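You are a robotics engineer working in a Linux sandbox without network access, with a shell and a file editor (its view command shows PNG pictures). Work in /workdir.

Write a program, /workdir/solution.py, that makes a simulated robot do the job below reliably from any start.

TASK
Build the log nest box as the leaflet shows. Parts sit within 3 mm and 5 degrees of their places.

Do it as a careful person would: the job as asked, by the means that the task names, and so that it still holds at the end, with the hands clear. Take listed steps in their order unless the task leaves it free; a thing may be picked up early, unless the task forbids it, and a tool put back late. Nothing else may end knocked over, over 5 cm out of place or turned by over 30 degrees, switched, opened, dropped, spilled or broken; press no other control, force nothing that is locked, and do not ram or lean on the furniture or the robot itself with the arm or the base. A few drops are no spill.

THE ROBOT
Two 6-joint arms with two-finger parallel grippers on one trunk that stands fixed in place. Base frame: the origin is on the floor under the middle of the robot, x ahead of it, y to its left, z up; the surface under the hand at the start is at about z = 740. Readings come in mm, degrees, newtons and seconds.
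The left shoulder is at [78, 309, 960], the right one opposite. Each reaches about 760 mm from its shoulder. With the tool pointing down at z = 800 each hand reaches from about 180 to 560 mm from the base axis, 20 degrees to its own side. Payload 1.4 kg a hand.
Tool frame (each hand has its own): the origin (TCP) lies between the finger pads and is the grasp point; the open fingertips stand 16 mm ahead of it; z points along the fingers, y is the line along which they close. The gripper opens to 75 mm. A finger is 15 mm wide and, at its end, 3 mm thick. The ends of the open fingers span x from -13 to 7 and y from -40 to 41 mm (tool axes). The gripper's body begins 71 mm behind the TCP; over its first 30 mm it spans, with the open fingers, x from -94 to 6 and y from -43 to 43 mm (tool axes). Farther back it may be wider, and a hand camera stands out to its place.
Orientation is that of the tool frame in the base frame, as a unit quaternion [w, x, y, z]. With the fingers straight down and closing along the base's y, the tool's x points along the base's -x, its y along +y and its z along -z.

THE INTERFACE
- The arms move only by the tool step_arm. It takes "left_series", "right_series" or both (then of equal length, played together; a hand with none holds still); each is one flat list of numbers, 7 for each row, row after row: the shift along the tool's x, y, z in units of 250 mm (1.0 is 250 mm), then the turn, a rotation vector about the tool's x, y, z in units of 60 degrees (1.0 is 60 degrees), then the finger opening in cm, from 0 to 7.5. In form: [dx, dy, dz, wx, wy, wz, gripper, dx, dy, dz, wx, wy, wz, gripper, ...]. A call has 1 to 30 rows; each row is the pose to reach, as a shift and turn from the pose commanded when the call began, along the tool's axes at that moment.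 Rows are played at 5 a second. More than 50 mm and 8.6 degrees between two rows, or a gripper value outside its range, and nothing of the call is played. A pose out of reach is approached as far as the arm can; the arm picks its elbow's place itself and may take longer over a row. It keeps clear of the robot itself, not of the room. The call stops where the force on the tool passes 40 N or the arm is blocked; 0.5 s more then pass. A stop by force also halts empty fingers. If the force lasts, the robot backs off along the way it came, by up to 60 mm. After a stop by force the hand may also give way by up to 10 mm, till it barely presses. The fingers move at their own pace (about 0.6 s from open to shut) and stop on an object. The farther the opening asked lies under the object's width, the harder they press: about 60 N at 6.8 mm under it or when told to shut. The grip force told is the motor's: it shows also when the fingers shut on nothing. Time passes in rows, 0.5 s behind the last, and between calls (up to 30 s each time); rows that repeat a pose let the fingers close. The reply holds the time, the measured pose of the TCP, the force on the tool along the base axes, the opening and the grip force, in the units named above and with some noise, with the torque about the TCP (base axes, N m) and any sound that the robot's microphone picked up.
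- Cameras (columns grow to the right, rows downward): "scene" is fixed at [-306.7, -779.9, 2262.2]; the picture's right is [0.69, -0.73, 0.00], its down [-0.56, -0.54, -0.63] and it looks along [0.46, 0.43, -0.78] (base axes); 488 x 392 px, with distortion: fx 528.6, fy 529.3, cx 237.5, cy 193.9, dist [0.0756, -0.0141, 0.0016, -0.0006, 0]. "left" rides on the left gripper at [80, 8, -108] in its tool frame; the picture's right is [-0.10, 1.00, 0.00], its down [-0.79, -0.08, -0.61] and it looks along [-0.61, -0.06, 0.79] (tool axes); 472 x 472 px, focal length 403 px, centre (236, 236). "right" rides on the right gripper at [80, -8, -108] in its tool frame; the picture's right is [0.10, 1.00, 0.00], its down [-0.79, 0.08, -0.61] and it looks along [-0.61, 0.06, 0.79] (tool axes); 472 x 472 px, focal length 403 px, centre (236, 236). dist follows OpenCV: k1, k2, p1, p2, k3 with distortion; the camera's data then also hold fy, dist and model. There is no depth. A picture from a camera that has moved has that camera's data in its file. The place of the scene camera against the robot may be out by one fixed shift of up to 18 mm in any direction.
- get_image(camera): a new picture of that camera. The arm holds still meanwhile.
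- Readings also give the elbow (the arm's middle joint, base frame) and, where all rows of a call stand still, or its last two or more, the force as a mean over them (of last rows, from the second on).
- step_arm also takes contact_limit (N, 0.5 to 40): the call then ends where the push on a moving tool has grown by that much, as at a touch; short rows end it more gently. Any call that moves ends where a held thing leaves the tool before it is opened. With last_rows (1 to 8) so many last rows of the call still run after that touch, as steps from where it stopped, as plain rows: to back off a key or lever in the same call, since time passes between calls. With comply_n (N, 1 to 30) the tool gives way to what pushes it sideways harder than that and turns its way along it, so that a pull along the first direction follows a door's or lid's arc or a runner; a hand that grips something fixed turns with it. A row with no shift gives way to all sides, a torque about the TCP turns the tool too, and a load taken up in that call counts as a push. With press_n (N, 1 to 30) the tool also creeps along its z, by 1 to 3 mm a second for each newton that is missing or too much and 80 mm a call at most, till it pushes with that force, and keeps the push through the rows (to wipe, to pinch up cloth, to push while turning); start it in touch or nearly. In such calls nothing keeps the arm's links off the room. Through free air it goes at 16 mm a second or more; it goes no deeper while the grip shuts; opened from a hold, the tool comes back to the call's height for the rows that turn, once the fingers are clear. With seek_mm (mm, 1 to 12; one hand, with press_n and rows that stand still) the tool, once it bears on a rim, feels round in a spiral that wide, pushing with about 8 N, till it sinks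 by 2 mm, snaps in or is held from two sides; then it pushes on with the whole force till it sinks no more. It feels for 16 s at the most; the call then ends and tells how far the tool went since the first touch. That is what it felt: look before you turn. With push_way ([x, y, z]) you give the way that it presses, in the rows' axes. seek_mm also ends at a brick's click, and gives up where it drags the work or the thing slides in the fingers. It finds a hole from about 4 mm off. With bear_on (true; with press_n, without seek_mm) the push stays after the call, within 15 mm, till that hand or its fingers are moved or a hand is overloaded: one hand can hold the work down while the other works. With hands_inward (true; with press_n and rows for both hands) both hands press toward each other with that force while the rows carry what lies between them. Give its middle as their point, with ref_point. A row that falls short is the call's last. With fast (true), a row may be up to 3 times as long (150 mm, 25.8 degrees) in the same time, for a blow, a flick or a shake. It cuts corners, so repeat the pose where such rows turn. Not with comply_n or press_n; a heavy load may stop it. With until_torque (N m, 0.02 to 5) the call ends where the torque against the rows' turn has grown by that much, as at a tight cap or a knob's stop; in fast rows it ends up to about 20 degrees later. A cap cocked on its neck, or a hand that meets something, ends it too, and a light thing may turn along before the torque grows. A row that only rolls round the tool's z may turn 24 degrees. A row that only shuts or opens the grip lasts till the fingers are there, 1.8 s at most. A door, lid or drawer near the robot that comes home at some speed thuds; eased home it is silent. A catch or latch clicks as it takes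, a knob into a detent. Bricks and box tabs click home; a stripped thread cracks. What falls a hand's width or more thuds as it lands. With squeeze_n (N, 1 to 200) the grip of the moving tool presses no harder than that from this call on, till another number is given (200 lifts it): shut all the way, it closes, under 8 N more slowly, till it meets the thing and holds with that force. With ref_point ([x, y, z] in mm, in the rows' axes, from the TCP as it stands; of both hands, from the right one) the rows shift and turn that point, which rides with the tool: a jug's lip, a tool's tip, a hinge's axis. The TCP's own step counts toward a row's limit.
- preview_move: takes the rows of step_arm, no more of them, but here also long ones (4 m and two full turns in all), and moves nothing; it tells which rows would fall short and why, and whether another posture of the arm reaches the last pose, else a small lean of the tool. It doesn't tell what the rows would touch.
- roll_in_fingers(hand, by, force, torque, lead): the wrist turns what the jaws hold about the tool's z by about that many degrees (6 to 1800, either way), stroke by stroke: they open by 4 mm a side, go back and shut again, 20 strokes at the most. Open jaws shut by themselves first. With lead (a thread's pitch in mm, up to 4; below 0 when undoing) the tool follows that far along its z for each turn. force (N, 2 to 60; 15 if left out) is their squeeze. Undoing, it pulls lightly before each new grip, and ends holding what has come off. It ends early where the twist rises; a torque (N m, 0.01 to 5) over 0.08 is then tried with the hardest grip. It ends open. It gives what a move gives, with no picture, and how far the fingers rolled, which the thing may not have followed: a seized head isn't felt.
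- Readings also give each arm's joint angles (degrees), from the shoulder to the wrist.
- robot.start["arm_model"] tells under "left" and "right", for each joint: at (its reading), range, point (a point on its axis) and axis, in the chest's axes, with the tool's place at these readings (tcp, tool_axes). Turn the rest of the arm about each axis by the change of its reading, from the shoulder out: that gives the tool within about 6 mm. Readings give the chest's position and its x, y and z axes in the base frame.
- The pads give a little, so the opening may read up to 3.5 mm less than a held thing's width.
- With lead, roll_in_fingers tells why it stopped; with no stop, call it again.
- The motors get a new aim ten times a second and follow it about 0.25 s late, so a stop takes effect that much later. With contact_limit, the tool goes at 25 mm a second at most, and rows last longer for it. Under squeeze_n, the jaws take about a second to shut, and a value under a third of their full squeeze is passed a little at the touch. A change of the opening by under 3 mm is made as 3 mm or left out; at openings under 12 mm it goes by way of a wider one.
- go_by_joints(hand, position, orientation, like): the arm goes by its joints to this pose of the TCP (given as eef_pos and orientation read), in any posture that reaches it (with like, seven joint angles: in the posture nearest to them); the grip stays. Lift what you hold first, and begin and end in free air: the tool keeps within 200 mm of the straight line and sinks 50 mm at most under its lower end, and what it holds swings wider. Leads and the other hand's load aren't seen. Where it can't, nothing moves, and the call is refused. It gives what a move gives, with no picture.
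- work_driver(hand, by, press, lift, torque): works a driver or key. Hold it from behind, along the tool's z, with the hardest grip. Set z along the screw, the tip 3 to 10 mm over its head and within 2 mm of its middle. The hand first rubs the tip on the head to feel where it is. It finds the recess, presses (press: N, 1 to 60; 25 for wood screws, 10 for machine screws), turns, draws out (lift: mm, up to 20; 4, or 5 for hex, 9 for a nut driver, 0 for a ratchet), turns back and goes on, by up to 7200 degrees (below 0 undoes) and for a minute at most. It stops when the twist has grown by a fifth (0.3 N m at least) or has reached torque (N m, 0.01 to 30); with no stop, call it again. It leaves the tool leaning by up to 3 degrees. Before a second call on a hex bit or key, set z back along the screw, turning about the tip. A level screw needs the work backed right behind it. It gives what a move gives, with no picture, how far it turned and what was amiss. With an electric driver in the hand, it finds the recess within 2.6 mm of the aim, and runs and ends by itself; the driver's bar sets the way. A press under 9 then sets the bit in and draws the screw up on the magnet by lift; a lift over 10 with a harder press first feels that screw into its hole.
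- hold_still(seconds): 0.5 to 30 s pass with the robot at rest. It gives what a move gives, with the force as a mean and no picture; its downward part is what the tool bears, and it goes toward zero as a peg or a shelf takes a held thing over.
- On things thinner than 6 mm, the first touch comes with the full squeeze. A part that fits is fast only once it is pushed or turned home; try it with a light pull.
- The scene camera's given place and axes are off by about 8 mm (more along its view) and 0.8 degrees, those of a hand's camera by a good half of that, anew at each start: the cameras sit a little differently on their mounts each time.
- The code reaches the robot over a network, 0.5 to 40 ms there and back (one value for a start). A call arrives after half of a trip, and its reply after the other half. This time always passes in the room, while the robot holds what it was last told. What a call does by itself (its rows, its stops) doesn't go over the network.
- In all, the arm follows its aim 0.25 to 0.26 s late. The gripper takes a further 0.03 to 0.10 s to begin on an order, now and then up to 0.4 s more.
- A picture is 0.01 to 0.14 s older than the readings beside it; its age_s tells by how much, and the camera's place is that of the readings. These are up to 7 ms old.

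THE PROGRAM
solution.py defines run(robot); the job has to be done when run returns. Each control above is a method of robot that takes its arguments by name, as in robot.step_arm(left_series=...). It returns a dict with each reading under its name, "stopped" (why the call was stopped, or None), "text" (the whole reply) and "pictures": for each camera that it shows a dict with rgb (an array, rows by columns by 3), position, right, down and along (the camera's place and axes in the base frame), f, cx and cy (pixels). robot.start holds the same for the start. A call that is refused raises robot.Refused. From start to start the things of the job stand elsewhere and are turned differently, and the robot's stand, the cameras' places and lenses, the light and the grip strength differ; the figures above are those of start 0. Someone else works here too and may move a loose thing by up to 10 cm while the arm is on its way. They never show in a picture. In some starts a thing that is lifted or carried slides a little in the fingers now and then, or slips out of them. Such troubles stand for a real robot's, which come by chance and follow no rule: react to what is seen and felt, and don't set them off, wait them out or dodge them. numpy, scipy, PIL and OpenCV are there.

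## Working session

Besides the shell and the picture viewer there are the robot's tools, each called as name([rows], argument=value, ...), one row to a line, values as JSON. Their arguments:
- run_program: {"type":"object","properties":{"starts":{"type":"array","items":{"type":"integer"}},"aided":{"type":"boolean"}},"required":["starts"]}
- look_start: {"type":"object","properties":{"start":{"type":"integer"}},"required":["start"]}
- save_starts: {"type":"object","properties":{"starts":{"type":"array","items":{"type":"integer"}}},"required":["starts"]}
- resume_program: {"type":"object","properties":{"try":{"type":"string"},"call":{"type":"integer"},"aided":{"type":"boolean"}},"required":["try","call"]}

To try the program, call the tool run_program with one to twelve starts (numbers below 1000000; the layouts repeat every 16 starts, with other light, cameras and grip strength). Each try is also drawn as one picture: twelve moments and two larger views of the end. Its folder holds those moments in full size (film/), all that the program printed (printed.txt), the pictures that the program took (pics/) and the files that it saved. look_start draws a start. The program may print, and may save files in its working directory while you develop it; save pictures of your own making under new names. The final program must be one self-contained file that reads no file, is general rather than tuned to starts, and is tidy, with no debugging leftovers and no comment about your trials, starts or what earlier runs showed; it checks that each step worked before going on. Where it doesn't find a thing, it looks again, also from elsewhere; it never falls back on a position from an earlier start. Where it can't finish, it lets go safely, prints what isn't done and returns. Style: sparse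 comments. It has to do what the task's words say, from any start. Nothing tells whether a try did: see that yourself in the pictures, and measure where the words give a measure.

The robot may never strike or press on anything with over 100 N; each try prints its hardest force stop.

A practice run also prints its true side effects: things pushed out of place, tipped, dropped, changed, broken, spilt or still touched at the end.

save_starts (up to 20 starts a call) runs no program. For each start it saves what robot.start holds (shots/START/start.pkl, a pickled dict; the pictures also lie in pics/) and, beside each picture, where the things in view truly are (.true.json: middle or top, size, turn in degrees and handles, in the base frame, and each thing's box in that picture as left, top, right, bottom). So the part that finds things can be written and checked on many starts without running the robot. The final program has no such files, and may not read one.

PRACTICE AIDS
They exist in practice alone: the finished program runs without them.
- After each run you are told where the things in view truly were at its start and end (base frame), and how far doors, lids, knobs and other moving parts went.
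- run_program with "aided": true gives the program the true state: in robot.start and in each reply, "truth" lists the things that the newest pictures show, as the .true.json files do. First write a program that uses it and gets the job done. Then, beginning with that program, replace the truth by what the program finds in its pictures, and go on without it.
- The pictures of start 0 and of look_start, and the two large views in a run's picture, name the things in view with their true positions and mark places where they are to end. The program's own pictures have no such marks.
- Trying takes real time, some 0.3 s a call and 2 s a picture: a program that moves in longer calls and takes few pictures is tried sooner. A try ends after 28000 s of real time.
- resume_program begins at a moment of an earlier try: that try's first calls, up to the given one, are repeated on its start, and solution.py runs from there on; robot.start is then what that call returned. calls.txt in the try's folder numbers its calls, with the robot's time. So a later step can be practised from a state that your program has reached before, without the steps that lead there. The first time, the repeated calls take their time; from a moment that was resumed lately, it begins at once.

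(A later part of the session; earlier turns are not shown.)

```bash
cd /workdir && wc -l src/*.py && cat src/f_task.py
```

```text
   235 src/a_geom.py
   339 src/b_view.py
   394 src/c_world.py
   177 src/d_hand.py
   268 src/e_plan.py
   646 src/f_task.py
  2059 total
# ---------------------------------------------------------------- the job

NOTCHES = {"long": LONG_NOTCH, "short": SHORT_NOTCH, "gable": SHORT_NOTCH, "ridge": LONG_NOTCH, "roof": LONG_NOTCH}
IN_HAND = np.diag([2.5, 0.4, 2.5, 1.2, 2.5, 0.7]) ** 2
IN_SEAT = np.diag([0.9, 0.9, 0.5, 1.5, 0.3, 0.6]) ** 2
SLIP = np.diag([5, 0.3, 4, 1, 5, 0.7]) ** 2
TUMBLE = np.diag([4, 4, 6, 6, 3, 2.0]) ** 2
SITE_SURROUND = Shape([(OTHER, box((-125, 125), (-130, 130), (0, 100)))])


class GiveUp(Exception):
    """The job cannot be finished."""


class Builder:
    def __init__(self, robot):
        self.robot, self.world = robot, World()
        self.hands = [Hand(robot, name, self.world) for name in SIDE]
        self.hands[0].other, self.hands[1].other = self.hands[::-1]
        self.planner, self.seats, self.lookouts, self.eyes = Planner(self.world, self.hands), [], {}, []

    @property
    def floor(self):
        return next((p for p in self.world.parts if p.kind == "floor"), None)

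    # ---- getting about

    def travel(self, hand, q, grip=None, exact=False):
        if not hand.other.parked and not hand.other.held:
            self.park(hand.other)
        path, pace = self.planner.route(hand, q), 0.8 if hand.held else 1.0
        if exact:
            hand.settle(path, grip, pace)
        else:
            hand.play(path + [q], grip, pace)
        if hand.adrift or np.abs(hand.joints - q).max() > (1.6 if exact else 3):
            note('resync', hand.adrift, hand.joints - q)  #D
            hand.jump(q)
            if exact:
                hand.settle([q])

    def park(self, hand):
        hand.play(self.planner.route(hand, hand.home))
        if hand.adrift or not hand.parked:
            hand.jump(hand.home)

    def recover(self, hand):
        """After a stop the commanded pose is unknown: rise into free air and set it anew."""
        for _ in range(3):
            try:
                hand.play(self.planner.raised(hand, hand.joints, min(hand.pose[2, 3] + 60, 1000)))
                hand.jump(np.clip(hand.joints, JOINT_MIN + 3, JOINT_MAX - 3))
                return
            except (Stopped, self.robot.Refused):
                continue

    # ---- finding the parts

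    def prepare(self):
        for hand in sorted(self.hands, key=lambda h: -h.side * h.reading[1, 3]):
            hand.jump(hand.home)
        for hand in self.hands:
            shots = [(self.robot.start["pictures"][hand.name], self.robot.start[hand.name + "_gripper_width"])]
            self.travel(hand, inverse(hand.side, polar(hand.side, -15, 280, 1000)))
            shots.append((hand.snap(), hand.opening))
            hand.camera.calibrate([(View(picture, hand.camera, opening), opening) for picture, opening in shots])
            hand.look(shots[1][0])
            for bearing, radius, pitch in ((-42, 350, 3), (-15, 395, 8), (10, 300, 0)):
                self.travel(hand, inverse(hand.side, polar(hand.side, bearing, radius, 990, pitch)), 0)
                hand.look()

    def lookouts_of(self, hand):
        """Many poses to look from, as joints and as poses, and the pixels hidden with shut and with open fingers."""
        if hand not in self.lookouts:
            tools = np.array([polar(hand.side, *RNG.uniform((-65, 150, 935), (55, 520, 1030))) @
                              turn("z", RNG.uniform(-100, 100)) @ turn("y", RNG.uniform(-5, 35)) for _ in range(2000)])
            q = inverse(hand.side, tools)
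            fine = (joint_room(q) > 3) & (tools[:, 0, 3] > 190) & (tools[:, 1, 3] * hand.side > -90) & clear_of_trunk(hand.side, tools)
            self.lookouts[hand] = (q[fine], tools[fine], {g: grow(hand.camera.hidden(hand.view, g), 10) for g in (0, 75)})
        return self.lookouts[hand]

    def safe_lookouts(self, hand, tools):
        """Not beyond the table's sides, nor near the box or a busy hand."""
        world, corners = self.world, swept(tools, GRIPPER.corners)
        room = cv2.distanceTransform(world.table_top().astype(np.uint8), cv2.DIST_L2, 5)
        widest = (corners[..., 1] * hand.side).max(1) * hand.side
        safe = (np.abs(widest) < 530) | (room[world.cell_of(np.c_[np.full(len(widest), 450), widest])] > 1)
        for part in world.parts:
            top = apply(part.pose, part.shape.corners)[:, 2].max()
            safe &= ((norm(corners[..., :2] - part.middle[:2]) > 170) | (corners[..., 2] > top + 35)).all(1)
        if hand.other.held:
            inmost = (apply(hand.other.pose, GRIPPER.corners)[:, 1] * hand.side).max()
            safe &= (corners[..., 1] * hand.side).min(1) > inmost + 55
        return safe

    def look_at(self, targets, cells=(), hands=None):
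        """Take the view that shows most of some (part, worth) targets, best from the side, and of points on the table.

        Gives the hand that looked, if any, and which targets were wholly in view.
        """
        best = (0.03, None, None, None, None)
        for hand in hands or self.hands:
            qs, tools, hidden = self.lookouts_of(hand)
            tools = hand.pose @ inv(hand.reading) @ tools
            eyes, view = tools @ hand.camera.mount, hand.view
            backs, ease = np.linalg.inv(eyes), self.safe_lookouts(hand, tools) * RNG.uniform(0.85, 1, len(qs))
            ease /= 1 + np.abs(qs - hand.joints).max(1) / 200 + 0.3 * hand.parked
            for eye in self.eyes[-4:]:
                ease *= np.clip(norm(eyes[:, :3, 3] - eye) / 120, 0.3, 1)

            def shown(points, grip):
                points = swept(backs, points)
                uv = view.pixels(points)
                inside = (np.abs(uv - view.middle) < 215).all(-1) & (points[..., 2] > 100) & (points[..., 2] < 480)
                return inside & ~view.lookup(hidden[grip], uv)

            for grip in hidden:
                score, shares = 0.02 * shown(np.reshape(cells, (-1, 3)), grip).sum(1), np.zeros((len(targets), len(qs)))
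                for k, (part, worth) in enumerate(targets):
                    shares[k] = shown(apply(part.pose, part.shape.skin[::9] * [1.15, 1, 1]), grip).mean(1)
                    towards = eyes[:, :3, 3] - part.middle
                    side_on = np.abs(towards @ part.pose[:3, 1]) / norm(towards)
                    score = score + shares[k] ** 8 * worth * (0.3 + side_on) * np.minimum(330 / norm(towards), 1.2)
                i = (score * ease).argmax()
                if score[i] * ease[i] > best[0]:
                    best = (score[i] * ease[i], hand, qs[i], grip, shares[:, i] > 0.9)
        _, hand, q, grip, hits = best
        if hand:
            self.travel(hand, q, grip)
            hand.look()
            self.eyes.append(hand.view.eye[:3, 3])
        return hand, hits

    def search(self, looks, enough=lambda: False):
        """Look about until all parts are known, or enough of them."""
        world = self.world
        for _ in range(looks):
            if not world.missing() or enough():
                return
            top = world.table_top()
            leads = [p for p in world.leads if p.tries < 4 and not grow(~top, 1)[world.cell_of(p.middle)]]
            unseen = ((world.searched == 0) & grow(top, 3))[::3, ::3]
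            cells = np.c_[world.cells[::3, ::3][unseen], np.full(unseen.sum(), TABLE)]
            note('search', world.missing(), len(leads), 'leads', len(cells), 'cells')  #D
            tried = [p.tries for p in leads]
            hand, hits = self.look_at([(p, 1.5 / (1 + p.tries)) for p in leads], cells)
            if hand is None:
                world.searched[:], world.leads, world.upset = 0, [], True
                continue
            for lead, tries in itertools.compress(zip(leads, tried), hits):
                for p in world.leads:
                    p.tries = tries + 1 if norm(p.middle - lead.middle) < 30 else p.tries

    def is_holed(self, gable):
        for _ in range(4):
            if gable.hole[1] < 0.6 and gable.hole[0] < 0.1 and gable in self.world.loose():
                self.look_at([(gable, 1)])
        note('hole', gable.middle, gable.hole)  #D
        return gable.hole[0] > 0.15 * gable.hole[1]

    # ---- taking and setting down

    def approach(self, plan):
        """Bring the open fingers round a part; False if it is no longer there."""
        hand, part = plan.hand, plan.part
        built, back = isinstance(part.parent, Part), BACK_OFF[part.kind]

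        def away():
            return shift(z=back) @ part.pose @ plan.tool if built else part.pose @ plan.tool @ shift(z=-back)

        planned = part.pose
        part.shunned.append((hand, plan.tool))
        for attempt in range(3):
            q = hand.solve(away())
            if joint_room(q) < -3:
                return False
            self.travel(hand, q, plan.opening, exact=True)
            hand.look()
            if part not in self.world.parts or norm(part.pose[:3, 3] - planned[:3, 3]) > 15:
                part.shunned = []
                return False
            miss = to_twist(inv(hand.pose) @ away())
            note('approach', part.kind, 'miss', miss, 'seen', part.seen, 'q %.2f %.2f' % (part.quality, hand.view.quality))  #D
            if hand.view.quality > 0.5 and norm(miss[:3]) < 5 and norm(miss[3:]) < 2.5:
                break
        if norm(miss[:2]) > 12:
            return False
        hand.glide(part.pose @ plan.tool, 9)
        miss = to_twist(inv(hand.pose) @ part.pose @ plan.tool)
        note('at grasp', miss)  #D
        if norm(miss[:3]) > (1.5 if plan.tilt else 3) and not hand.adrift:
            hand.play(hand.dither(hand.solve(part.pose @ plan.tool, hand.joints), 1.7, 5))
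            miss = to_twist(inv(hand.pose) @ part.pose @ plan.tool)
            note('at grasp', miss)  #D
        if norm(miss[:3]) > (10 if plan.tilt else 7):
            hand.glide(away())
            return False
        return True

    def pinch(self, plan, force=200):
        hand = plan.hand
        hand.fingers(0, squeeze_n=force)
        note('pinch width', hand.opening, 'tilt', plan.tilt, 'pitch %.0f' % (np.arcsin(abs(plan.tool[0, 2])) / RAD))  #D
        return abs(hand.opening - GRASPS[plan.part.kind].width) < 2.5 or (plan.tilt != 0 and 12 < hand.opening < 30)

    def let_go(self, hand, opening, rise, along_fingers=False):
        hand.fingers(opening)
        hand.held = None
        hand.glide(hand.pose @ shift(z=-rise) if along_fingers else shift(z=rise) @ hand.pose, 14)

    def pick(self, plan):
        hand, part, world = plan.hand, plan.part, self.world
        part.tries += 1
        if not self.approach(plan):
            return False
        built = isinstance(part.parent, Part)
        if not self.pinch(plan):
            world.loosen(part, flat_spread(part.local, 6, 4))
            self.let_go(hand, plan.opening, BACK_OFF[part.kind], not built)
            hand.look()
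            return False
        if part.seat:
            part.seat.part, part.seat = None, None
        world.put(part, hand, self.in_fingers(hand, part), IN_HAND + np.diag([0, 0, 0, plan.tilt / 4, 0, 0]) ** 2, SLIP)
        part.shunned, part.handy = [], False
        hand.held = part
        hand.glide(shift(z=HOVER[part.kind]) @ hand.pose if built else shift(z=10) @ hand.pose @ shift(z=-38), 14)
        before = part.local  #D
        hand.look()
        note('in hand', to_twist(inv(before) @ part.local), 'seen', part.seen, 'q %.2f' % part.quality, 'w', hand.opening)  #D
        return self.still_holds(hand)

    @staticmethod
    def in_fingers(hand, part):
        """Pose in the tool's frame of a part that the pads have centred and turned flat between them."""
        m, width = inv(hand.pose) @ part.pose, GRASPS[part.kind].width
        middle = apply(m, part.shape.centre * [1, 1, 0] + [0, 0, apply(inv(m), np.array([0, 0, 8.0]))[2]])
        axis = np.cross(m[:3, 1], [0, np.sign(m[1, 1]), 0])
        angle = np.arcsin(norm(axis)) / RAD
        left = np.clip((hand.opening - width + 0.3) / 0.27, 0, angle) if hand.opening > width + 1 else 0
        square = from_twist(np.r_[0, 0, 0, axis / (norm(axis) + 1e-9) * (angle - left)])
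        return shift(*middle * [1, 0, 1]) @ square @ shift(*-middle) @ m

    def still_holds(self, hand):
        if hand.held and hand.opening < 9:
            note('DROPPED', hand.held.kind, hand.held.middle)  #D
            self.world.lose(hand.held)
            hand.held = None
        return hand.held is not None

    def carry(self, hand, goal):
        """Bring the held part to a pose and look; False if it was lost on the way."""
        q = hand.solve(goal @ inv(hand.held.local))
        if joint_room(q) < -3:
            return False
        self.travel(hand, q, exact=True)
        if self.still_holds(hand):
            self.world.loosen(hand.held, np.diag([0.7, 0.05, 0.7, 0.1, 0.7, 0.1]) ** 2)
            hand.look()
        return self.still_holds(hand)

    def set_down(self, hand, wish=None, keep_out=()):
        """Put the held part on a free place of the table, if possible as wished."""
        part, world = hand.held, self.world
        for wish, keep_out in ((wish, keep_out), (None, keep_out), (None, ())):
            place = next(self.planner.parking(part, [(hand, inv(part.local))], wish, keep_out))
            if place:
                break
        if not place or not self.carry(hand, shift(z=30) @ place[1]):
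            return False
        hand.glide(shift(z=-1.5) @ place[1] @ inv(part.local), 7)
        at = part.pose
        world.put(part, None, on_table(*at[:2, 3], heading(at)), flat_spread(at, 3, 2))
        self.let_go(hand, GRASPS[part.kind].width + 18, BACK_OFF[part.kind], True)
        hand.look()
        note('set down', part.kind, part in world.parts, part.middle, 'q %.2f' % part.quality, 'wish', wish is not None)  #D
        part.tries = 0
        return part in world.parts

    def relocate(self, part, wish, keep_out):
        """Move a part to a free place on the table, with the hand that can best meet the wish."""
        lifts = GRASPS[part.kind].lifts
        plans = [p for hand in self.hands for p in itertools.islice(self.planner.takes(hand, part, allowed=lifts), 0, 9, 3)]
        options = []
        for aim in (wish, None) if plans else ():
            places = self.planner.parking(part, [(p.hand, p.carrying) for p in plans], aim, keep_out)
            options = options or [(plan.cost + place[0], k) for k, (plan, place) in enumerate(zip(plans, places)) if place]
        note('relocate', part.kind, part.middle, options and (plans[min(options)[1]].hand.name, plans[min(options)[1]].tilt, round(min(options)[0], 1)))  #D
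        if not options:
            return None
        plan = plans[min(options)[1]]
        return self.pick(plan) and self.set_down(plan.hand, wish, keep_out)

    def slide(self, plan):
        """Pinch a broad part and draw it over the table to the plan's goal."""
< truncated lines 304-361 >
... part and (
            clearance(apply(p.pose, p.shape.skin), [(part.shape, m) for m in way]) < margin or
            clearance(apply(p.pose, p.shape.skin), [(part.shape, goal)]) < end_margin)]

    def choose_site(self):
        floor, edge = self.floor, cv2.distanceTransform(self.world.table_top().astype(np.uint8), cv2.DIST_L2, 5) * CELL
        yaw, sites = heading(floor.pose), [floor.pose]
        sites += [on_table(x, y, yaw - wrap(yaw, 90)) for x in range(340, 480, 15) for y in range(-60, 61, 20)]
        costs = []
        for site in sites:
            inside = edge[self.world.cell_of(apply(site, floor.shape.corners))].min()
            costs.append(0.5 * self.strain(site) + max(0, 28 - inside) + (site is not sites[0]) * 0.7 +
                         sum(0.5 + 6 * (p.kind == "roof") for p in self.in_the_way(floor, site, 8, 22)) +
                         sum(p.kind == "roof" for p in self.in_the_way(floor, site, 0, 60)))
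        note('site', sites[int(np.argmin(costs))][:2, 3], min(costs), 'now', costs[0], floor.middle)  #D
        return sites[int(np.argmin(costs))]

    def wish_for(self, part, site, seat=None, alone=False):
        seats = self.seats or self.seats_for(site)
        seat = seat or [s for s in seats if s.kind == part.kind][-2:][part.kind == "gable" and part.hole[0] > 0.15 * part.hole[1]]
        return Wish(self.planner, part, seat, seats, site, alone)

    def set_up_site(self):
        """Bring the floor to where both arms can build on it, clearing its way first."""
        site = None
        for attempt in range(16):
            self.search(16 if attempt == 0 else 3)
            self.search(40, lambda: self.floor)
            floor = self.floor
            if floor is None:
                raise GiveUp("the floor was not found")
            if site is None or attempt == 9:
                site = self.choose_site()
            miss = to_twist(inv(site) @ floor.pose)
            if norm(miss[:3]) < 15 and abs(miss[5]) < 6:
                return
            way = [(floor.shape, m) for m in between(floor.pose, site, 30)] + [(SITE_SURROUND, site)]
            blockers = sorted(self.in_the_way(floor, site, 8, 22), key=lambda p: (p.tries, p.middle[0]))
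            plan = None if blockers else self.slide_plan(floor, site)
            if blockers:
                blockers[0].tries += 1
                self.guarded(self.relocate, blockers[0], self.wish_for(blockers[0], site), way)
            elif plan:
                self.guarded(self.slide, plan)
            else:
                halfway = between(floor.pose, site, 35)
                plan = next(filter(None, (self.slide_plan(floor, m) for m in halfway[-2::-1])), None)
                if plan is None:
                    raise GiveUp("the floor is out of reach")
                self.guarded(self.slide, plan)

    def guarded(self, action, *arguments):
        """Run one action; after a stop, get back to a safe state."""
        try:
            return action(*arguments)
        except (Stopped, self.robot.Refused) as reason:
            note('STOPPED', reason)  #D
            for hand in self.hands:
                if not self.still_holds(hand):
                    hand.grip = max(hand.opening, 30)
                if hand.adrift:
                    self.recover(hand)
            return False

    def empty_hands(self):
        for hand in self.hands:
            for _ in range(3):
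                if hand.held:
                    self.guarded(self.set_down, hand, None, [(SITE_SURROUND, p.pose) for p in [self.floor] if p])
            if hand.held:
                raise GiveUp("a part could not be set down")

    # ---- seating a part

    def target(self, seat):
        """The seat's pose on the floor, moved most of the way to where its supports really are."""
        local = seat.local
        if len(seat.below) == 2 and all(s.part for s in seat.below):
            notch = []
            for s in seat.below:
                crossing = apply(inv(s.local), local[:3, 3]) * [1, 0, 0] + [0, 0, 21]
                if s.part.local[:3, 0] @ s.local[:3, 0] < 0:
                    crossing[0] *= -1
                notch.append(apply(inv(local) @ s.part.local, crossing))
            a, b = sorted(notch, key=lambda n: n[0])
            middle = np.clip((a + b) / 2 * 0.7, -1.5, 1.5)
            local = local @ shift(*middle[:2]) @ turn("z", np.clip(0.7 * (b[1] - a[1]) / (b[0] - a[0]) / RAD, -1, 1))
        return self.floor.pose @ local

    def misfit(self, part, goal):
        """How far the part's two notches are from their places, along the goal's axes."""
        notches = box((-NOTCHES[part.kind], NOTCHES[part.kind]), (0,), (5,))
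        return apply(inv(goal) @ part.pose, notches) - notches

    def off_seat(self, part, seat):
        """The part's offset from its seat as a share of what is allowed."""
        goal = self.floor.pose @ seat.local
        goal = goal if goal[:3, 0] @ part.pose[:3, 0] > 0 else goal @ HALF_TURN
        roll = np.arctan2(*(inv(goal) @ part.pose)[2, 1:3]) / RAD
        note('sits?', seat.name, self.misfit(part, goal).ravel(), 'roll %.1f q %.2f' % (roll, part.quality), part.seen)  #D
        return max((np.abs(self.misfit(part, goal)) / [2.2 if part.kind == "roof" else 2.8, 2.8, 3.2]).max(), abs(roll) / 5)

    def descend(self, hand, joints_for, top, wiggle):
        """Lower the held part; the wrist circles meanwhile, so that the notches find each other."""
        heights = np.r_[top - 3, top - 6, np.linspace(top - 8.5, 2.5, top - 4 if wiggle else 5), 1, -1, -3, -3]
        path = np.array(hand.leading([joints_for(h - 4 * (h < 0 and not wiggle)) for h in heights], 0.02))
        radius = np.r_[0, 0, np.linspace(wiggle / 2, wiggle, len(heights) - 6), np.array([0.45, 0.2, 0, 0]) * wiggle]
        phase = np.arange(len(heights)) * 72 * RAD
        path[:, 3:5] += np.c_[np.cos(phase) / 240, np.sin(phase) / 166] * radius[:, None] / RAD
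        hand.play(path)

    def seat_part(self, plan, seat):
        hand, part, world, floor = plan.hand, plan.part, self.world, self.floor
        flip = np.eye(4) if plan.goal[:3, 0] @ self.target(seat)[:3, 0] > 0 else HALF_TURN
        roof, top, watcher = part.kind == "roof", HOVER[part.kind] - 17, None

        def goal():
            return self.target(seat) @ flip

        def joints_for(height):
            return hand.solve(shift(z=height) @ goal() @ inv(part.local), hand.joints)

        def misfit_seen():
            for camera in filter(None, (hand, watcher)):
                camera.look()
            return self.misfit(part, goal())

        def report(tag):  #D
            note(tag, self.misfit(part, goal()).ravel(), 'roll %.1f' % to_twist(inv(goal()) @ part.pose)[3], 'q %.2f/%.2f' % (hand.view.quality, part.quality), part.seen, watcher and 'W %.2f' % watcher.view.quality)  #D

        if not self.carry(hand, shift(z=HOVER[part.kind]) @ goal()):
            return False
        report('hover')  #D
        for attempt in range(5):
            if not watcher and (roof or attempt >= 2):
                watcher = self.look_at([(part, 1), (self.seats[7].part or floor, 0.5)], hands=[hand.other])[0]
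            for _ in range(4):
                if joint_room(joints_for(top)) < -3:
                    return False
                hand.settle([joints_for(top)])
                miss = misfit_seen() - [0, 0, top]
                if not self.still_holds(hand):
                    return False
                report('above')  #D
                if (np.abs(miss) < [2 if roof else 2.5, 2.5, 5]).all():
                    break
            self.descend(hand, joints_for, top, 0 if roof else 4.5 + attempt / 2)
            report('felt')  #D
            world.loosen(floor, flat_spread(floor.local, 0.8, 0.4))
            world.loosen(part, np.diag([0.2, 0.05, 0.2, 0.1, 0.3, 0.1]) ** 2)
            miss = misfit_seen()
            report('down')  #D
            home = miss[:, 2].max() < 3 and np.abs(miss[:, 0]).max() < (1.6 if roof else 4)
            if home or attempt == 4 or not self.still_holds(hand):
                break
            hand.glide(shift(z=top) @ goal() @ inv(part.local), 7)
        if not hand.held:
            return False
        if home and not roof:
            world.put(part, floor, inv(floor.pose) @ goal(), IN_SEAT, TUMBLE)
        else:
            world.put(part, floor, inv(floor.pose) @ part.pose, TUMBLE / 9, TUMBLE)
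        seat.part, part.seat = part, seat
        self.let_go(hand, GRASPS[part.kind].width + 13, 50)
        world.loosen(floor, flat_spread(floor.local, 1, 0.5))
        misfit_seen()
        report('released')  #D
        return self.confirm(seat, doubt=not home)

    def confirm(self, seat, doubt):
        """Make sure that a part sits in its seat, in doubt from more sides; else strike it off."""
        part, world = seat.part, self.world
        part.play = TUMBLE
        for looks in range(4):
            clear = part.seen > 30 and part.quality > 0.5
            if not doubt and clear and self.off_seat(part, seat) < (0.8 if looks == 0 else 1):
                part.play = None
                return True
            if looks == 3 or (looks == 2 and clear):
                break
            doubt = False
            world.loosen(part, IN_SEAT)
            self.look_at([(part, 1)])
        note('! not seated', seat.name, clear)  #D
        seat.part, part.seat = None, None
        if part.quality < 0.35:
            world.lose(part)
        return False

    def candidates(self, seat):
        parts = [p for p in self.world.loose(seat.kind) if seat.holed is None or self.is_holed(p) == seat.holed]
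        return [p for p in parts if p in self.world.parts]

    def above(self, seat, part=None):
        """What a hand must keep clear of at a seat: not the parts right under its fingers."""
        under = [s.part for s in self.seats if s.part and norm(s.local[:2, 3] - seat.local[:2, 3]) < 5]
        return self.planner.obstacles(part, self.floor, *under)

    def work_on(self, seat):
        """One step toward filling a seat: seat a part, or move one so that it can be done."""
        world, planner, site = self.world, self.planner, self.floor.pose
        surround, goal = [(SITE_SURROUND, site)], self.target(seat)
        parts = sorted((p for p in world.parts if p.parent is self.floor and not p.seat), key=lambda p: -p.middle[2])
        if len(parts) > 1 or parts and (parts[0].kind != seat.kind or seat.attempts % 3 == 0):
            return self.relocate(parts[0], self.wish_for(parts[0], site), surround)
        if not parts:
            self.search(45, lambda: self.candidates(seat))
            parts = self.candidates(seat)
        if not parts:
            raise GiveUp(f"no part was found for the {seat.name}")
        parts.sort(key=lambda p: norm(p.middle - site[:3, 3]) + 70 * p.tries)
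        plans = [planner.transfer(p, goal, self.above(seat, p)) for p in parts]
        if plans[0] is None and any(plans) and norm(parts[0].middle - site[:3, 3]) < 250 and parts[0].tries < 2:
            if self.relocate(parts[0], self.wish_for(parts[0], site, seat), surround) is not None:
                return
        if any(plans):
            plan = min(filter(None, plans), key=lambda p: p.cost + norm(p.part.middle - site[:3, 3]) / 70 + p.part.tries)
            note('---', seat.name, 'plans', sum(map(bool, plans)), (plan.hand.name, plan.part.middle, round(plan.cost, 1)))  #D
            return self.pick(plan) and self.seat_part(plan, seat)
        note('---', seat.name, 'plans 0')  #D
        wanted = sorted(parts, key=lambda p: p.middle[0] + 50 * p.tries)
        if any(planner.seating_grasps(hand, seat.kind, goal, self.above(seat, parts[0]), 6).any() for hand in self.hands):
            for part in wanted:
                if self.relocate(part, self.wish_for(part, site, seat), surround) is not None:
                    return
            if seat.kind == "roof":
                wanted[0].shunned = wanted[0].shunned[-2:]
                return self.draw_near(wanted[0])
            spot = wanted[0].middle
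        else:
            spot = goal[:3, 3]
        for part in sorted(world.loose(), key=lambda p: norm(p.middle - spot))[:4]:
            part.shunned = []
            if part is not self.floor and self.relocate(part, None, surround + [(SITE_SURROUND, shift(*spot[:2], TABLE))]) is not None:
                return

    def look_ahead(self):
        """Move a late part that the walls would shut off, while it can still be reached."""
        site = self.floor.pose
        for part in self.world.loose("ridge") + self.world.loose("gable"):
            if not part.handy and part.tries < 3 and norm(part.middle - site[:3, 3]) < 330 and part in self.world.parts:
                if not self.wish_for(part, site, alone=True).holds(part.pose):
                    if self.relocate(part, self.wish_for(part, site), [(SITE_SURROUND, site)]) is None:
                        continue
                part.handy = part.tries == 0

    def build(self):
        self.prepare()
        checkpoint(self)  #D
        self.carry_on()

    def carry_on(self):
        if not self.seats:
            self.set_up_site()
            self.seats = self.seats_for(self.floor.pose)
        while seat := next((s for s in self.seats if s.part is None), None):
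            checkpoint(self)  #D
            seat.attempts += 1
            if seat.attempts > 12:
                raise GiveUp(f"the {seat.name} could not be seated")
            if seat.attempts == 1:
                self.guarded(self.look_ahead)
            elif seat.attempts % 4 == 0 and not all([self.guarded(self.confirm, s, True) for s in seat.below if s.part]):
                continue
            self.empty_hands()
            self.guarded(self.work_on, seat)
            self.empty_hands()
            if self.seats[-1].part:
                self.guarded(self.confirm, self.seats[-1], True)

    def withdraw(self):
        """Let go of anything held, as low as can be done, and take the hands away."""
        for hand in self.hands:
            if hand.held and not self.guarded(self.set_down, hand) and hand.held:
                lowest = apply(hand.held.pose, hand.held.shape.corners)[:, 2].min()
                self.guarded(lambda: hand.play(hand.line(shift(z=TABLE - lowest) @ hand.pose), contact_limit=10))
                self.guarded(self.let_go, hand, 60, 50)
        for hand in self.hands:
            for _ in range(2):
                if not hand.parked:
                    self.guarded(self.park, hand)


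def run(robot):
    builder = Builder(robot)
    try:
        builder.build()
    except (GiveUp, Stopped, robot.Refused) as reason:
        note('GiveUp:', reason)  #D
        print(f"Stopped: {reason}.")
    finally:
        builder.withdraw()
    left = [seat.name for seat in builder.seats or make_seats(1) if seat.part is None]
    print("Not done: " + ", ".join(left) + "." if left else "The nest box is built.")
```

```bash
cd /workdir && cat src/e_plan.py
```

```text
# ---------------------------------------------------------------- planning

class Seat:
    """Where a part belongs, in the floor's frame, and the seats that carry it."""

    def __init__(self, name, kind, local, below=(), holed=None):
        self.name, self.kind, self.local, self.below, self.holed = name, kind, local, below, holed
        self.part, self.attempts = None, 0


def make_seats(front):
    """The leaflet's steps. front is the sign of the floor's y at the entrance."""
    seats, lengthwise = [], turn("z", 90)
    for k in range(4):
        below = seats[-2:]
        seats += [Seat(f"long log {2 * k + i + 1}", "long", shift(s * SHORT_NOTCH, 0, 16 + 28 * k) @ lengthwise, below)
                  for i, s in enumerate((1, -1))]
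        kind, below = "short" if k < 3 else "gable", seats[-2:]
        seats += [Seat(f"short log {2 * k + i + 1}" if k < 3 else ("plain gable", "holed gable")[i], kind,
                       shift(0, s * LONG_NOTCH, 30 + 28 * k), below, s == front if k == 3 else None)
                  for i, s in enumerate((-front, front))]
    return seats + [Seat("ridge log", "ridge", shift(z=157.9) @ lengthwise, seats[-2:]),
                    Seat("roof", "roof", shift(z=127.2) @ lengthwise, seats[-2:])]


class Grasps:
    """Ways to take a kind of part: tool poses in the part's frame, cheapest first."""

    # heights of the fingertips and of the part's top there, its width, the opening, offsets along the part, most tilt
    SIZES = {"long": (4, 24, 18, 36, (-14, -28, -42), 46), "short": (4, 24, 18, 36, (-12, -24, -32), 46),
             "gable": (29, 58, 18, 40, (-20, -30), 58), "ridge": (2.5, 14, 14, 33, (-14, -28, -40), 46),
             "roof": (66, 85, 14, 32, (-6, -18, -45, -80), 52), "floor": (18.5, 30, 18, 40, (0, -16, -32), 40)}

    def __init__(self, kind):
        tips, top, self.width, opening, offsets, most = self.SIZES[kind]
        rows = []

        def tool(pitch, tilt):
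            lean, low = turn("x", tilt) @ turn("y", -pitch) @ DOWN, tips - (1 + abs(tilt) / 8) * (tilt != 0)
            span = top - max(low, min(tips, 4))
            gap = opening if tilt == 0 else self.width * np.cos(tilt * RAD) + span * abs(np.sin(tilt * RAD)) + 9
            height = low - apply(lean, box((-6.2, 6.2), (-gap / 2 - 3, gap / 2 + 3), (16.2,)))[:, 2].min()
            return shift(0, -np.tan(tilt * RAD) * (height - top + span / 2), height) @ lean, gap

        for pitch, tilt in itertools.product((-10, 0, 8, 15, 21, 27, 33, 39, 45),
                                             (0, *np.outer((8, 15, *range(22, most + 1, 6)), (1, -1)).ravel())):
            (leaning, gap), level = tool(pitch, tilt), tool(pitch, 0)[0]
            for lane, facing, offset in itertools.product((-LONG_NOTCH, LONG_NOTCH) if kind == "floor" else (0,), (0, 180), offsets):
                cost = abs(pitch - 17) / 14 + 2 * (pitch > 40) + (offsets[0] - offset) / 22 + abs(tilt) / 3 + 3 * (tilt != 0)
                place, lifts = shift(0, lane) @ turn("z", facing) @ shift(offset), kind != "roof" or (offset > -20 and tilt == 0)
                rows.append((cost, place @ leaning, place @ level, gap, tilt, lifts))
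                if tilt == 0 and kind in ("long", "short", "ridge"):
                    rows.append((cost + 3, place @ level, place @ level, self.width + 8, 0, lifts))
        rows.sort(key=lambda r: r[0])
        self.cost, self.tool, self.carrying, self.opening, self.tilt, self.lifts = map(np.array, zip(*rows))
        self.level = self.lifts & (self.tilt == 0)


GRASPS = {kind: Grasps(kind) for kind in KIT}
HALF_TURN = turn("z", 180)
HOVER = {"long": 36, "short": 36, "gable": 36, "ridge": 43, "roof": 40}
GRIPPER = Shape([(OTHER, hand_points(40))])
BACK_OFF = {"long": 52, "short": 52, "gable": 58, "ridge": 45, "roof": 45, "floor": 50}


class Plan:
    """One hand takes one part with one grasp and brings it to a goal pose."""

    def __init__(self, hand, part, index, cost=0.0, goal=None):
        grasps = GRASPS[part.kind]
        self.hand, self.part, self.cost, self.goal = hand, part, cost, goal
        self.tool, self.opening, self.tilt = grasps.tool[index], grasps.opening[index], grasps.tilt[index]
        self.carrying = grasps.carrying[index]


def clearance(points, bodies):
    """Least distance from points to (shape, pose) bodies, up to 60 mm."""
    points, least = points.reshape(-1, 3), 60.0
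    for shape, m in bodies:
        near = points[norm(points - apply(m, shape.centre)) < norm(shape.size) / 2 + 60]
        if len(near):
            least = min(least, shape.distance(apply(inv(m), near)).min())
    return least


def clear_of_trunk(side, tools):
    """Whether the wrist and the camera keep off the plate that carries the arms."""
    wrist, camera = (tools[..., :3, :] @ [x, 0, z, 1] for x, z in ((-44, -100), (90, -115)))
    return ((wrist[..., 0] > np.interp(wrist[..., 2], (890, 950, 1000), (244, 230, 150))) & (tools[..., 1, 3] * side > -170) &
            (camera[..., 0] > np.interp(camera[..., 2], (875, 900), (186, 90))) &
            ((norm((camera - axis_of(side))[..., :2]) > 128) | (camera[..., 2] > 1030)))


def swept(poses, points):
    poses = np.array(poses)
    return points @ poses[:, :3, :3].transpose(0, 2, 1) + poses[:, None, :3, 3]


class Planner:
    def __init__(self, world, hands):
        self.world, self.hands = world, hands

    def obstacles(self, *ignored):
        return [(p.shape, p.pose) for p in self.world.parts if p not in ignored and not isinstance(p.parent, Hand)]

    @staticmethod
    def reaches(hand, tools, room):
        """Which of many nearby tool poses a hand reaches, allowing for its error about there."""
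        raw = inverse(hand.side, tools)
        fine = joint_room(raw) > -12
        sample = raw[fine.argmax()] if fine.any() else hand.joints
        tools = forward(hand.side, sample) @ inv(hand.pose_at(sample)) @ tools
        return (joint_room(inverse(hand.side, tools)) > room - 4) & clear_of_trunk(hand.side, tools)

    def can_work(self, hand, tool, away, opening, bodies, room):
        """Whether a hand can come to a pose from a pose farther away without touching anything."""
        ends = np.array([hand.solve(tool), hand.solve(away)])
        if (joint_room(ends) < [room, 2]).any() or not all(clear_of_trunk(hand.side, forward(hand.side, q)) for q in ends):
            return False
        points, elbow, wrist = swept([away, *between(away, tool, 18)], hand_points(opening)), *chain(hand.side, ends[0])[2:4]
        body = points[:, -len(BODY_POINTS):]
        return (clearance(points, bodies) > 2.5 and clearance(body, bodies) > 9 and body[..., 2].min() > TABLE + 10 and
                clearance(np.linspace(elbow[:3, 3], wrist[:3, 3], 9), bodies) > 55)

    def takes(self, hand, part, bodies=None, at=None, allowed=True):
        """Plans for taking a part, cheapest first."""
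        grasps, built = GRASPS[part.kind], isinstance(part.parent, Part) and at is None
        for other, tool in part.shunned if at is None else ():
            allowed = allowed & ((other is not hand) | (np.abs(grasps.tool - tool)[:, :3] * [1, 1, 1, 0.01] > 0.13).any((1, 2)))
        at = part.pose if at is None else at
        bodies = self.obstacles(part) if bodies is None else bodies
        if built:
            bodies = [b for b in bodies if norm(apply(inv(b[1]), part.middle)[:2]) > 12]
        options = np.flatnonzero(self.reaches(hand, at @ grasps.tool, 5) & allowed)
        for i in np.r_[options[:40], options[40::max(1, len(options) // 40)]]:
            tool = at @ grasps.tool[i]
            away = shift(z=BACK_OFF[part.kind]) @ tool if built else tool @ shift(z=-BACK_OFF[part.kind])
            if self.can_work(hand, tool, away, grasps.opening[i], bodies, 5):
                yield Plan(hand, part, i, grasps.cost[i])

    def can_seat(self, hand, kind, tool, bodies, room):
        return self.can_work(hand, tool, shift(z=HOVER[kind]) @ tool, GRASPS[kind].width + 12, bodies, room)

    def seating_grasps(self, hand, kind, goal, bodies, room):
        """The grasps with which a hand can put a part at a goal pose, either way round."""
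        grasps = GRASPS[kind]
        fine = np.zeros(len(grasps.cost), bool)
        for end in (goal, goal @ HALF_TURN):
            for i in np.flatnonzero(grasps.level & self.reaches(hand, end @ grasps.tool, room) & (grasps.cost < 4))[:16]:
                fine[i] |= self.can_seat(hand, kind, end @ grasps.tool[i], bodies, room)
        return fine

    def transfer(self, part, goal, bodies):
        """The cheapest plan that brings a part straight to a goal pose, or to that pose turned half round."""
        best, grasps = None, GRASPS[part.kind]
        for hand, end in itertools.product(self.hands, (goal, goal @ HALF_TURN)):
            allowed = grasps.level & self.reaches(hand, end @ grasps.tool, 6)
            for plan in self.takes(hand, part, allowed=allowed) if allowed.any() else ():
                if self.can_seat(hand, part.kind, end @ plan.tool, bodies, 6):
                    plan.goal, plan.cost = end, plan.cost + abs(hand.solve(end @ plan.tool)[5]) / 90
                    best = plan if best is None or plan.cost < best.cost else best
                    break
        return best

    def free_room(self, ignored=(), extra=()):
        """Per grid cell, the distance to the nearest part or table edge."""
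        world = self.world
        taken = ~world.table_top() | (cv2.erode((world.foreign > 0).astype(np.uint8), np.ones((2, 2), np.uint8)) > 0)
        for shape, m in [*self.obstacles(*ignored), *extra]:
            corners = (apply(m, shape.corners)[:, 1::-1] - GRID_ORIGIN[::-1]) / CELL - 0.5
            mask = np.zeros(GRID_SIZE, np.uint8)
            cv2.fillConvexPoly(mask, cv2.convexHull((corners * 16).astype(np.int32)), 1, shift=4)
            taken |= mask > 0
        return cv2.distanceTransform((~taken).astype(np.uint8), cv2.DIST_L2, 5) * CELL

    def spots(self, part, keep_out=()):
        """Free places on the table for a part, as poses, and the room round each."""
        room = self.free_room([part], keep_out)
        xy = self.world.cells[room > 25]
        yaws = np.array([turn("z", a) for a in range(0, 360, 15)])
        poses = np.repeat(yaws[None], len(xy), 0)
        poses[..., :2, 3], poses[..., 2, 3] = xy[:, None], TABLE
        poses = poses.reshape(-1, 4, 4)
        size = part.shape.size
        lanes = (0,) if size[1] < 30 else np.linspace(-1, 1, 5) * (size[1] / 2 - 9)
        least = room[self.world.cell_of(swept(poses, box(np.linspace(-1, 1, 7) * (size[0] / 2 - 6), lanes, (0,))))].min(1)
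        return poses[least > 21], least[least > 21]

    def parking(self, part, holds, wish, keep_out):
        """The best (cost, pose) on the table for a part, for each (hand, tool pose in the part's frame) that holds it."""
        (spots, room), bodies = self.spots(part, keep_out), self.obstacles(part)
        promising = wish.promising(spots) if wish else np.ones(len(spots), bool)
        for hand, tool in holds:
            q, radius = inverse(hand.side, spots @ tool), norm(spots[:, :2, 3] - axis_of(hand.side)[:2])
            cost = (norm(spots[:, :3, 3] - part.middle) / 400 + np.abs(radius - 370) / 150 + 2 * np.exp((21 - room) / 14) +
                    np.abs(q[:, 5]) / 70 + RNG.random(len(q)) * 0.3)
            order = np.flatnonzero((joint_room(q) > 8) & promising & clear_of_trunk(hand.side, spots @ tool))
            order = order[np.argsort(cost[order])][np.unique(np.geomspace(1, len(order), 40).astype(int)) - 1] if len(order) else []
            yield next(((cost[k], spots[k]) for k in order if self.can_work(
                hand, spots[k] @ tool, spots[k] @ tool @ shift(z=-55), GRASPS[part.kind].width + 18, bodies, 5)
                and (wish is None or wish.holds(spots[k]))), None)

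    def route(self, hand, goal):
        """A joint path to a goal that keeps the hand, and what it holds, clear of everything."""
        points = hand_points(max(hand.opening, hand.grip))[::2]
        if hand.held:
            points = np.vstack([points, apply(hand.held.local, hand.held.shape.skin)])
        bodies, best = self.obstacles(), None
        if not hand.other.parked:
            bodies += [(GRIPPER, hand.other.pose)] + [(p.shape, p.pose) for p in [hand.other.held] if p]
        errors = [hand.error(q, np.zeros(6)) for q in (hand.joints, goal)]

        def room_at(poses):
            cloud = swept(poses, points)
            return min(clearance(cloud, bodies), cloud[..., 2].min() - TABLE + 4)

        wanted = min(18, room_at([hand.pose]) - 2, room_at([hand.pose_at(goal)]) - 2)
        for height in (0, 815, 850, 885, 920, 955, 985, 1010, 1040, 1070):
            stops = [hand.joints, *self.raised(hand, hand.joints, height), *self.raised(hand, goal, height)[::-1], goal]
            qs = np.vstack([np.linspace(a, b, int(np.abs(a - b).max() / 2.5) + 2) for a, b in zip(stops, stops[1:])])
            share = np.abs(qs - qs[0]).sum(1) / (np.abs(qs - qs[0]).sum(1) + np.abs(qs - goal).sum(1) + 1e-9)
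            room = room_at([forward(hand.side, q) @ errors[int(s > 0.5)] for q, s in zip(qs, share)])
            if best is None or room > best[0] + 1:
                best = (room, stops[1:])
            if room >= wanted:
                break
        note('route', hand.name, 'h', height, 'room %.0f wanted %.0f' % (best[0], wanted)) if best[0] < wanted else 0  #D
        return best[1]

    @staticmethod
    def raised(hand, q, height):
        """Joint stops that lift the tool to a height, drawing it in where the reach demands."""
        tool, stops = hand.pose_at(q), []
        while tool[2, 3] < height - 3:
            rise, inward = min(35, height - tool[2, 3]), (axis_of(hand.side) - tool[:3, 3])[:2]
            for draw, lean in itertools.product((0, 12, 25, 45), (0, 8, -8)):
                higher = shift(*inward / norm(inward) * draw, rise) @ tool @ turn("y", lean)
                q = hand.solve(higher)
                if joint_room(q) > 0:
                    break
            else:
                break
            tool = higher
            stops.append(q)
        return stops


class Wish:
    """That a part should lie where a hand can take it straight to its seat, once the seats before that are filled."""

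    def __init__(self, planner, part, seat, seats, site, alone=False):
        built = [(SHAPES["floor"], site)] + [(SHAPES[s.kind], site @ s.local) for s in seats[:seats.index(seat)]]
        at_seat = [b for b, s in zip(built[1:], seats) if norm(s.local[:2, 3] - seat.local[:2, 3]) > 5]
        loose = [(p.shape, p.pose) for p in planner.world.loose() if p is not part and p.kind != "floor" and not alone]
        self.planner, self.part, self.bodies = planner, part, built + loose
        self.grasps = {hand: planner.seating_grasps(hand, part.kind, site @ seat.local, at_seat, 8) for hand in planner.hands}

    def promising(self, spots):
        fine = np.zeros(len(spots), bool)
        for hand, allowed in self.grasps.items():
            for tool in GRASPS[self.part.kind].tool[allowed][:4]:
                fine |= joint_room(inverse(hand.side, spots @ tool)) > 10
        return fine

    def holds(self, at):
        return any(next(self.planner.takes(hand, self.part, self.bodies, at, allowed), None) for hand, allowed in self.grasps.items())
```

```bash
cd /workdir && sed -n 300,365p src/f_task.py; cat dev/pl.py; cat mk.py
```

```text
            hold = inv(part.pose) @ shift(z=1.5) @ hand.pose
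            path = [hand.solve(m @ hold) for m in between(part.pose, plan.goal, 14)]
            hand.play(hand.leading(list(itertools.takewhile(lambda q: joint_room(q) > -3, path))))
            at = hand.pose @ inv(hold)
            self.world.put(part, None, on_table(*at[:2, 3], heading(at)), flat_spread(at, 7, 5))
            part.shunned = []
        self.let_go(hand, plan.opening, BACK_OFF[part.kind], True)
        hand.look()
        note('slid', part.kind, part in self.world.parts, part.middle, heading(part.pose), 'goal', plan.goal[:2, 3], heading(plan.goal))  #D

    def slide_plan(self, part, goal):
        plans, grasps, bodies = [], GRASPS[part.kind], self.planner.obstacles(part)
        for hand in self.hands:
            allowed = self.planner.reaches(hand, goal @ grasps.tool, 5)
            for plan in self.planner.takes(hand, part, allowed=allowed):
                way = [m @ plan.tool for m in between(part.pose, goal, 30)]
                if min(joint_room(hand.solve(m)) for m in way) > 2 and clearance(swept(way, hand_points(plan.opening)), bodies) > 6:
                    plan.goal = goal
                    plans.append(plan)
                    break
        return min(plans, key=lambda p: p.cost, default=None)

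    def draw_near(self, part):
        """Slide a broad part that is too far off to be lifted toward the nearer arm."""
        inward = min(((axis_of(side) - part.middle) * [1, 1, 0] for side in SIDE.values()), key=norm)
        edge = cv2.distanceTransform(self.world.table_top().astype(np.uint8), cv2.DIST_L2, 5) * CELL
        for distance, swerve in itertools.product((190, 140, 90, 45), (0, 20, -20, 45, -45)):
            goal = shift(*apply(turn("z", swerve), inward) * distance / norm(inward)) @ part.pose
            if (norm(inward) - distance > 370 and not self.in_the_way(part, goal, 12, 40) and
                    edge[self.world.cell_of(apply(goal, part.shape.corners))].min() > 25):
                plan = self.slide_plan(part, goal)
                if plan:
                    return self.slide(plan)

    # ---- the building site

    def seats_for(self, site):
        """The entrance faces the robot."""
        return make_seats(1 if site[:2, 1] @ [-1, 0.1] > 0 else -1)

    def strain(self, site):
        """How awkward the hardest seats are to reach with the floor at a pose."""
        total = 0
        for seat in self.seats_for(site)[-8:]:
            grasps, hand = GRASPS[seat.kind], self.hands[seat.kind in ("short", "roof")]
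            tools = site @ seat.local @ grasps.tool[grasps.level]
            for room in (14, 28):
                fine = self.planner.reaches(hand, tools, room) & self.planner.reaches(hand, shift(z=45) @ tools, room - 4)
                total += grasps.cost[grasps.level][fine].min(initial=30 if room < 20 else 2)
        return total

    def in_the_way(self, part, goal, margin, end_margin):
        way = between(part.pose, goal, 25)
        return [p for p in self.world.loose() if p is not part and (
            clearance(apply(p.pose, p.shape.skin), [(part.shape, m) for m in way]) < margin or
            clearance(apply(p.pose, p.shape.skin), [(part.shape, goal)]) < end_margin)]

    def choose_site(self):
        floor, edge = self.floor, cv2.distanceTransform(self.world.table_top().astype(np.uint8), cv2.DIST_L2, 5) * CELL
        yaw, sites = heading(floor.pose), [floor.pose]
        sites += [on_table(x, y, yaw - wrap(yaw, 90)) for x in range(340, 480, 15) for y in range(-60, 61, 20)]
        costs = []
        for site in sites:
            inside = edge[self.world.cell_of(apply(site, floor.shape.corners))].min()
            costs.append(0.5 * self.strain(site) + max(0, 28 - inside) + (site is not sites[0]) * 0.7 +
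                         sum(0.5 + 6 * (p.kind == "roof") for p in self.in_the_way(floor, site, 8, 22)) +
import sys;sys.path.insert(0,'/workdir/dev')
from pre import *
def builder(d,n):
    h,pic=pre(d,n);b=Builder.__new__(Builder);b.world=h.world;b.seats=[];b.lookouts={};b.eyes=[]
    o=Hand.__new__(Hand);o.__dict__={**h.__dict__,'side':-h.side,'name':'left' if h.side<0 else 'right','held':None,'camera':Camera(-h.side)};o.joints=o.home=inverse(o.side,polar(o.side,22,215,1000));o.reading=forward(o.side,o.joints)
    b.hands=sorted([h,o],key=lambda h:-h.side);h.other=o;o.other=h;b.planner=Planner(b.world,b.hands);h.view=o.view=View(pic,h.camera,30);return b
if __name__=='__main__':
  for d,n in (('runs/010_start7',54),('runs/010_start0',48)):
    b=builder(d,n);t=time.time()
    for x in range(340,480,20): print(x,*['%5.1f'%b.strain(on_table(x,y,90)) for y in range(-60,61,20)])
    s=b.choose_site();print(time.time()-t)
    for p in b.world.loose():
        if p.kind!='floor':
            t=time.time();T=[next(b.planner.takes(h,p,[]),None) for h in b.hands];print(p.kind,p.middle[:2].round(),[x and (round(float(x.cost),1),int(x.tilt)) for x in T],b.wish_for(p,s,alone=True).holds(p.pose),'%.1f'%(time.time()-t))
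    print([len(b.lookouts_of(h)[0]) for h in b.hands],[b.safe_lookouts(h,b.lookouts_of(h)[1]).sum() for h in b.hands])
import sys,glob,re,shutil,os,time
src=''.join(open(f).read() for f in sorted(glob.glob('/workdir/src/[a-x]_*.py')))
if sys.argv[1:2]==['final']:
    src=''.join(l for l in src.splitlines(True) if not l.rstrip().endswith('#D'))
    src=re.sub(r'\n\n\n(?= )','\n\n',src)
else:
    src="import os;os.environ['OPENBLAS_NUM_THREADS']='1'\n"+src+open('/workdir/dev/wrap.py').read()+'RESUME=%r\nDEV=None\n'%(os.path.abspath(sys.argv[1]) if len(sys.argv)>1 and sys.argv[1]!='-' else None)
    for f in sys.argv[2:]: src+=open(f).read()
open('/workdir/solution.py','w').write(src);compile(src,'solution.py','exec')
os.makedirs('/workdir/old',exist_ok=True);shutil.copy('/workdir/solution.py','/workdir/old/%s.py'%time.strftime('%d_%H%M%S'))
```

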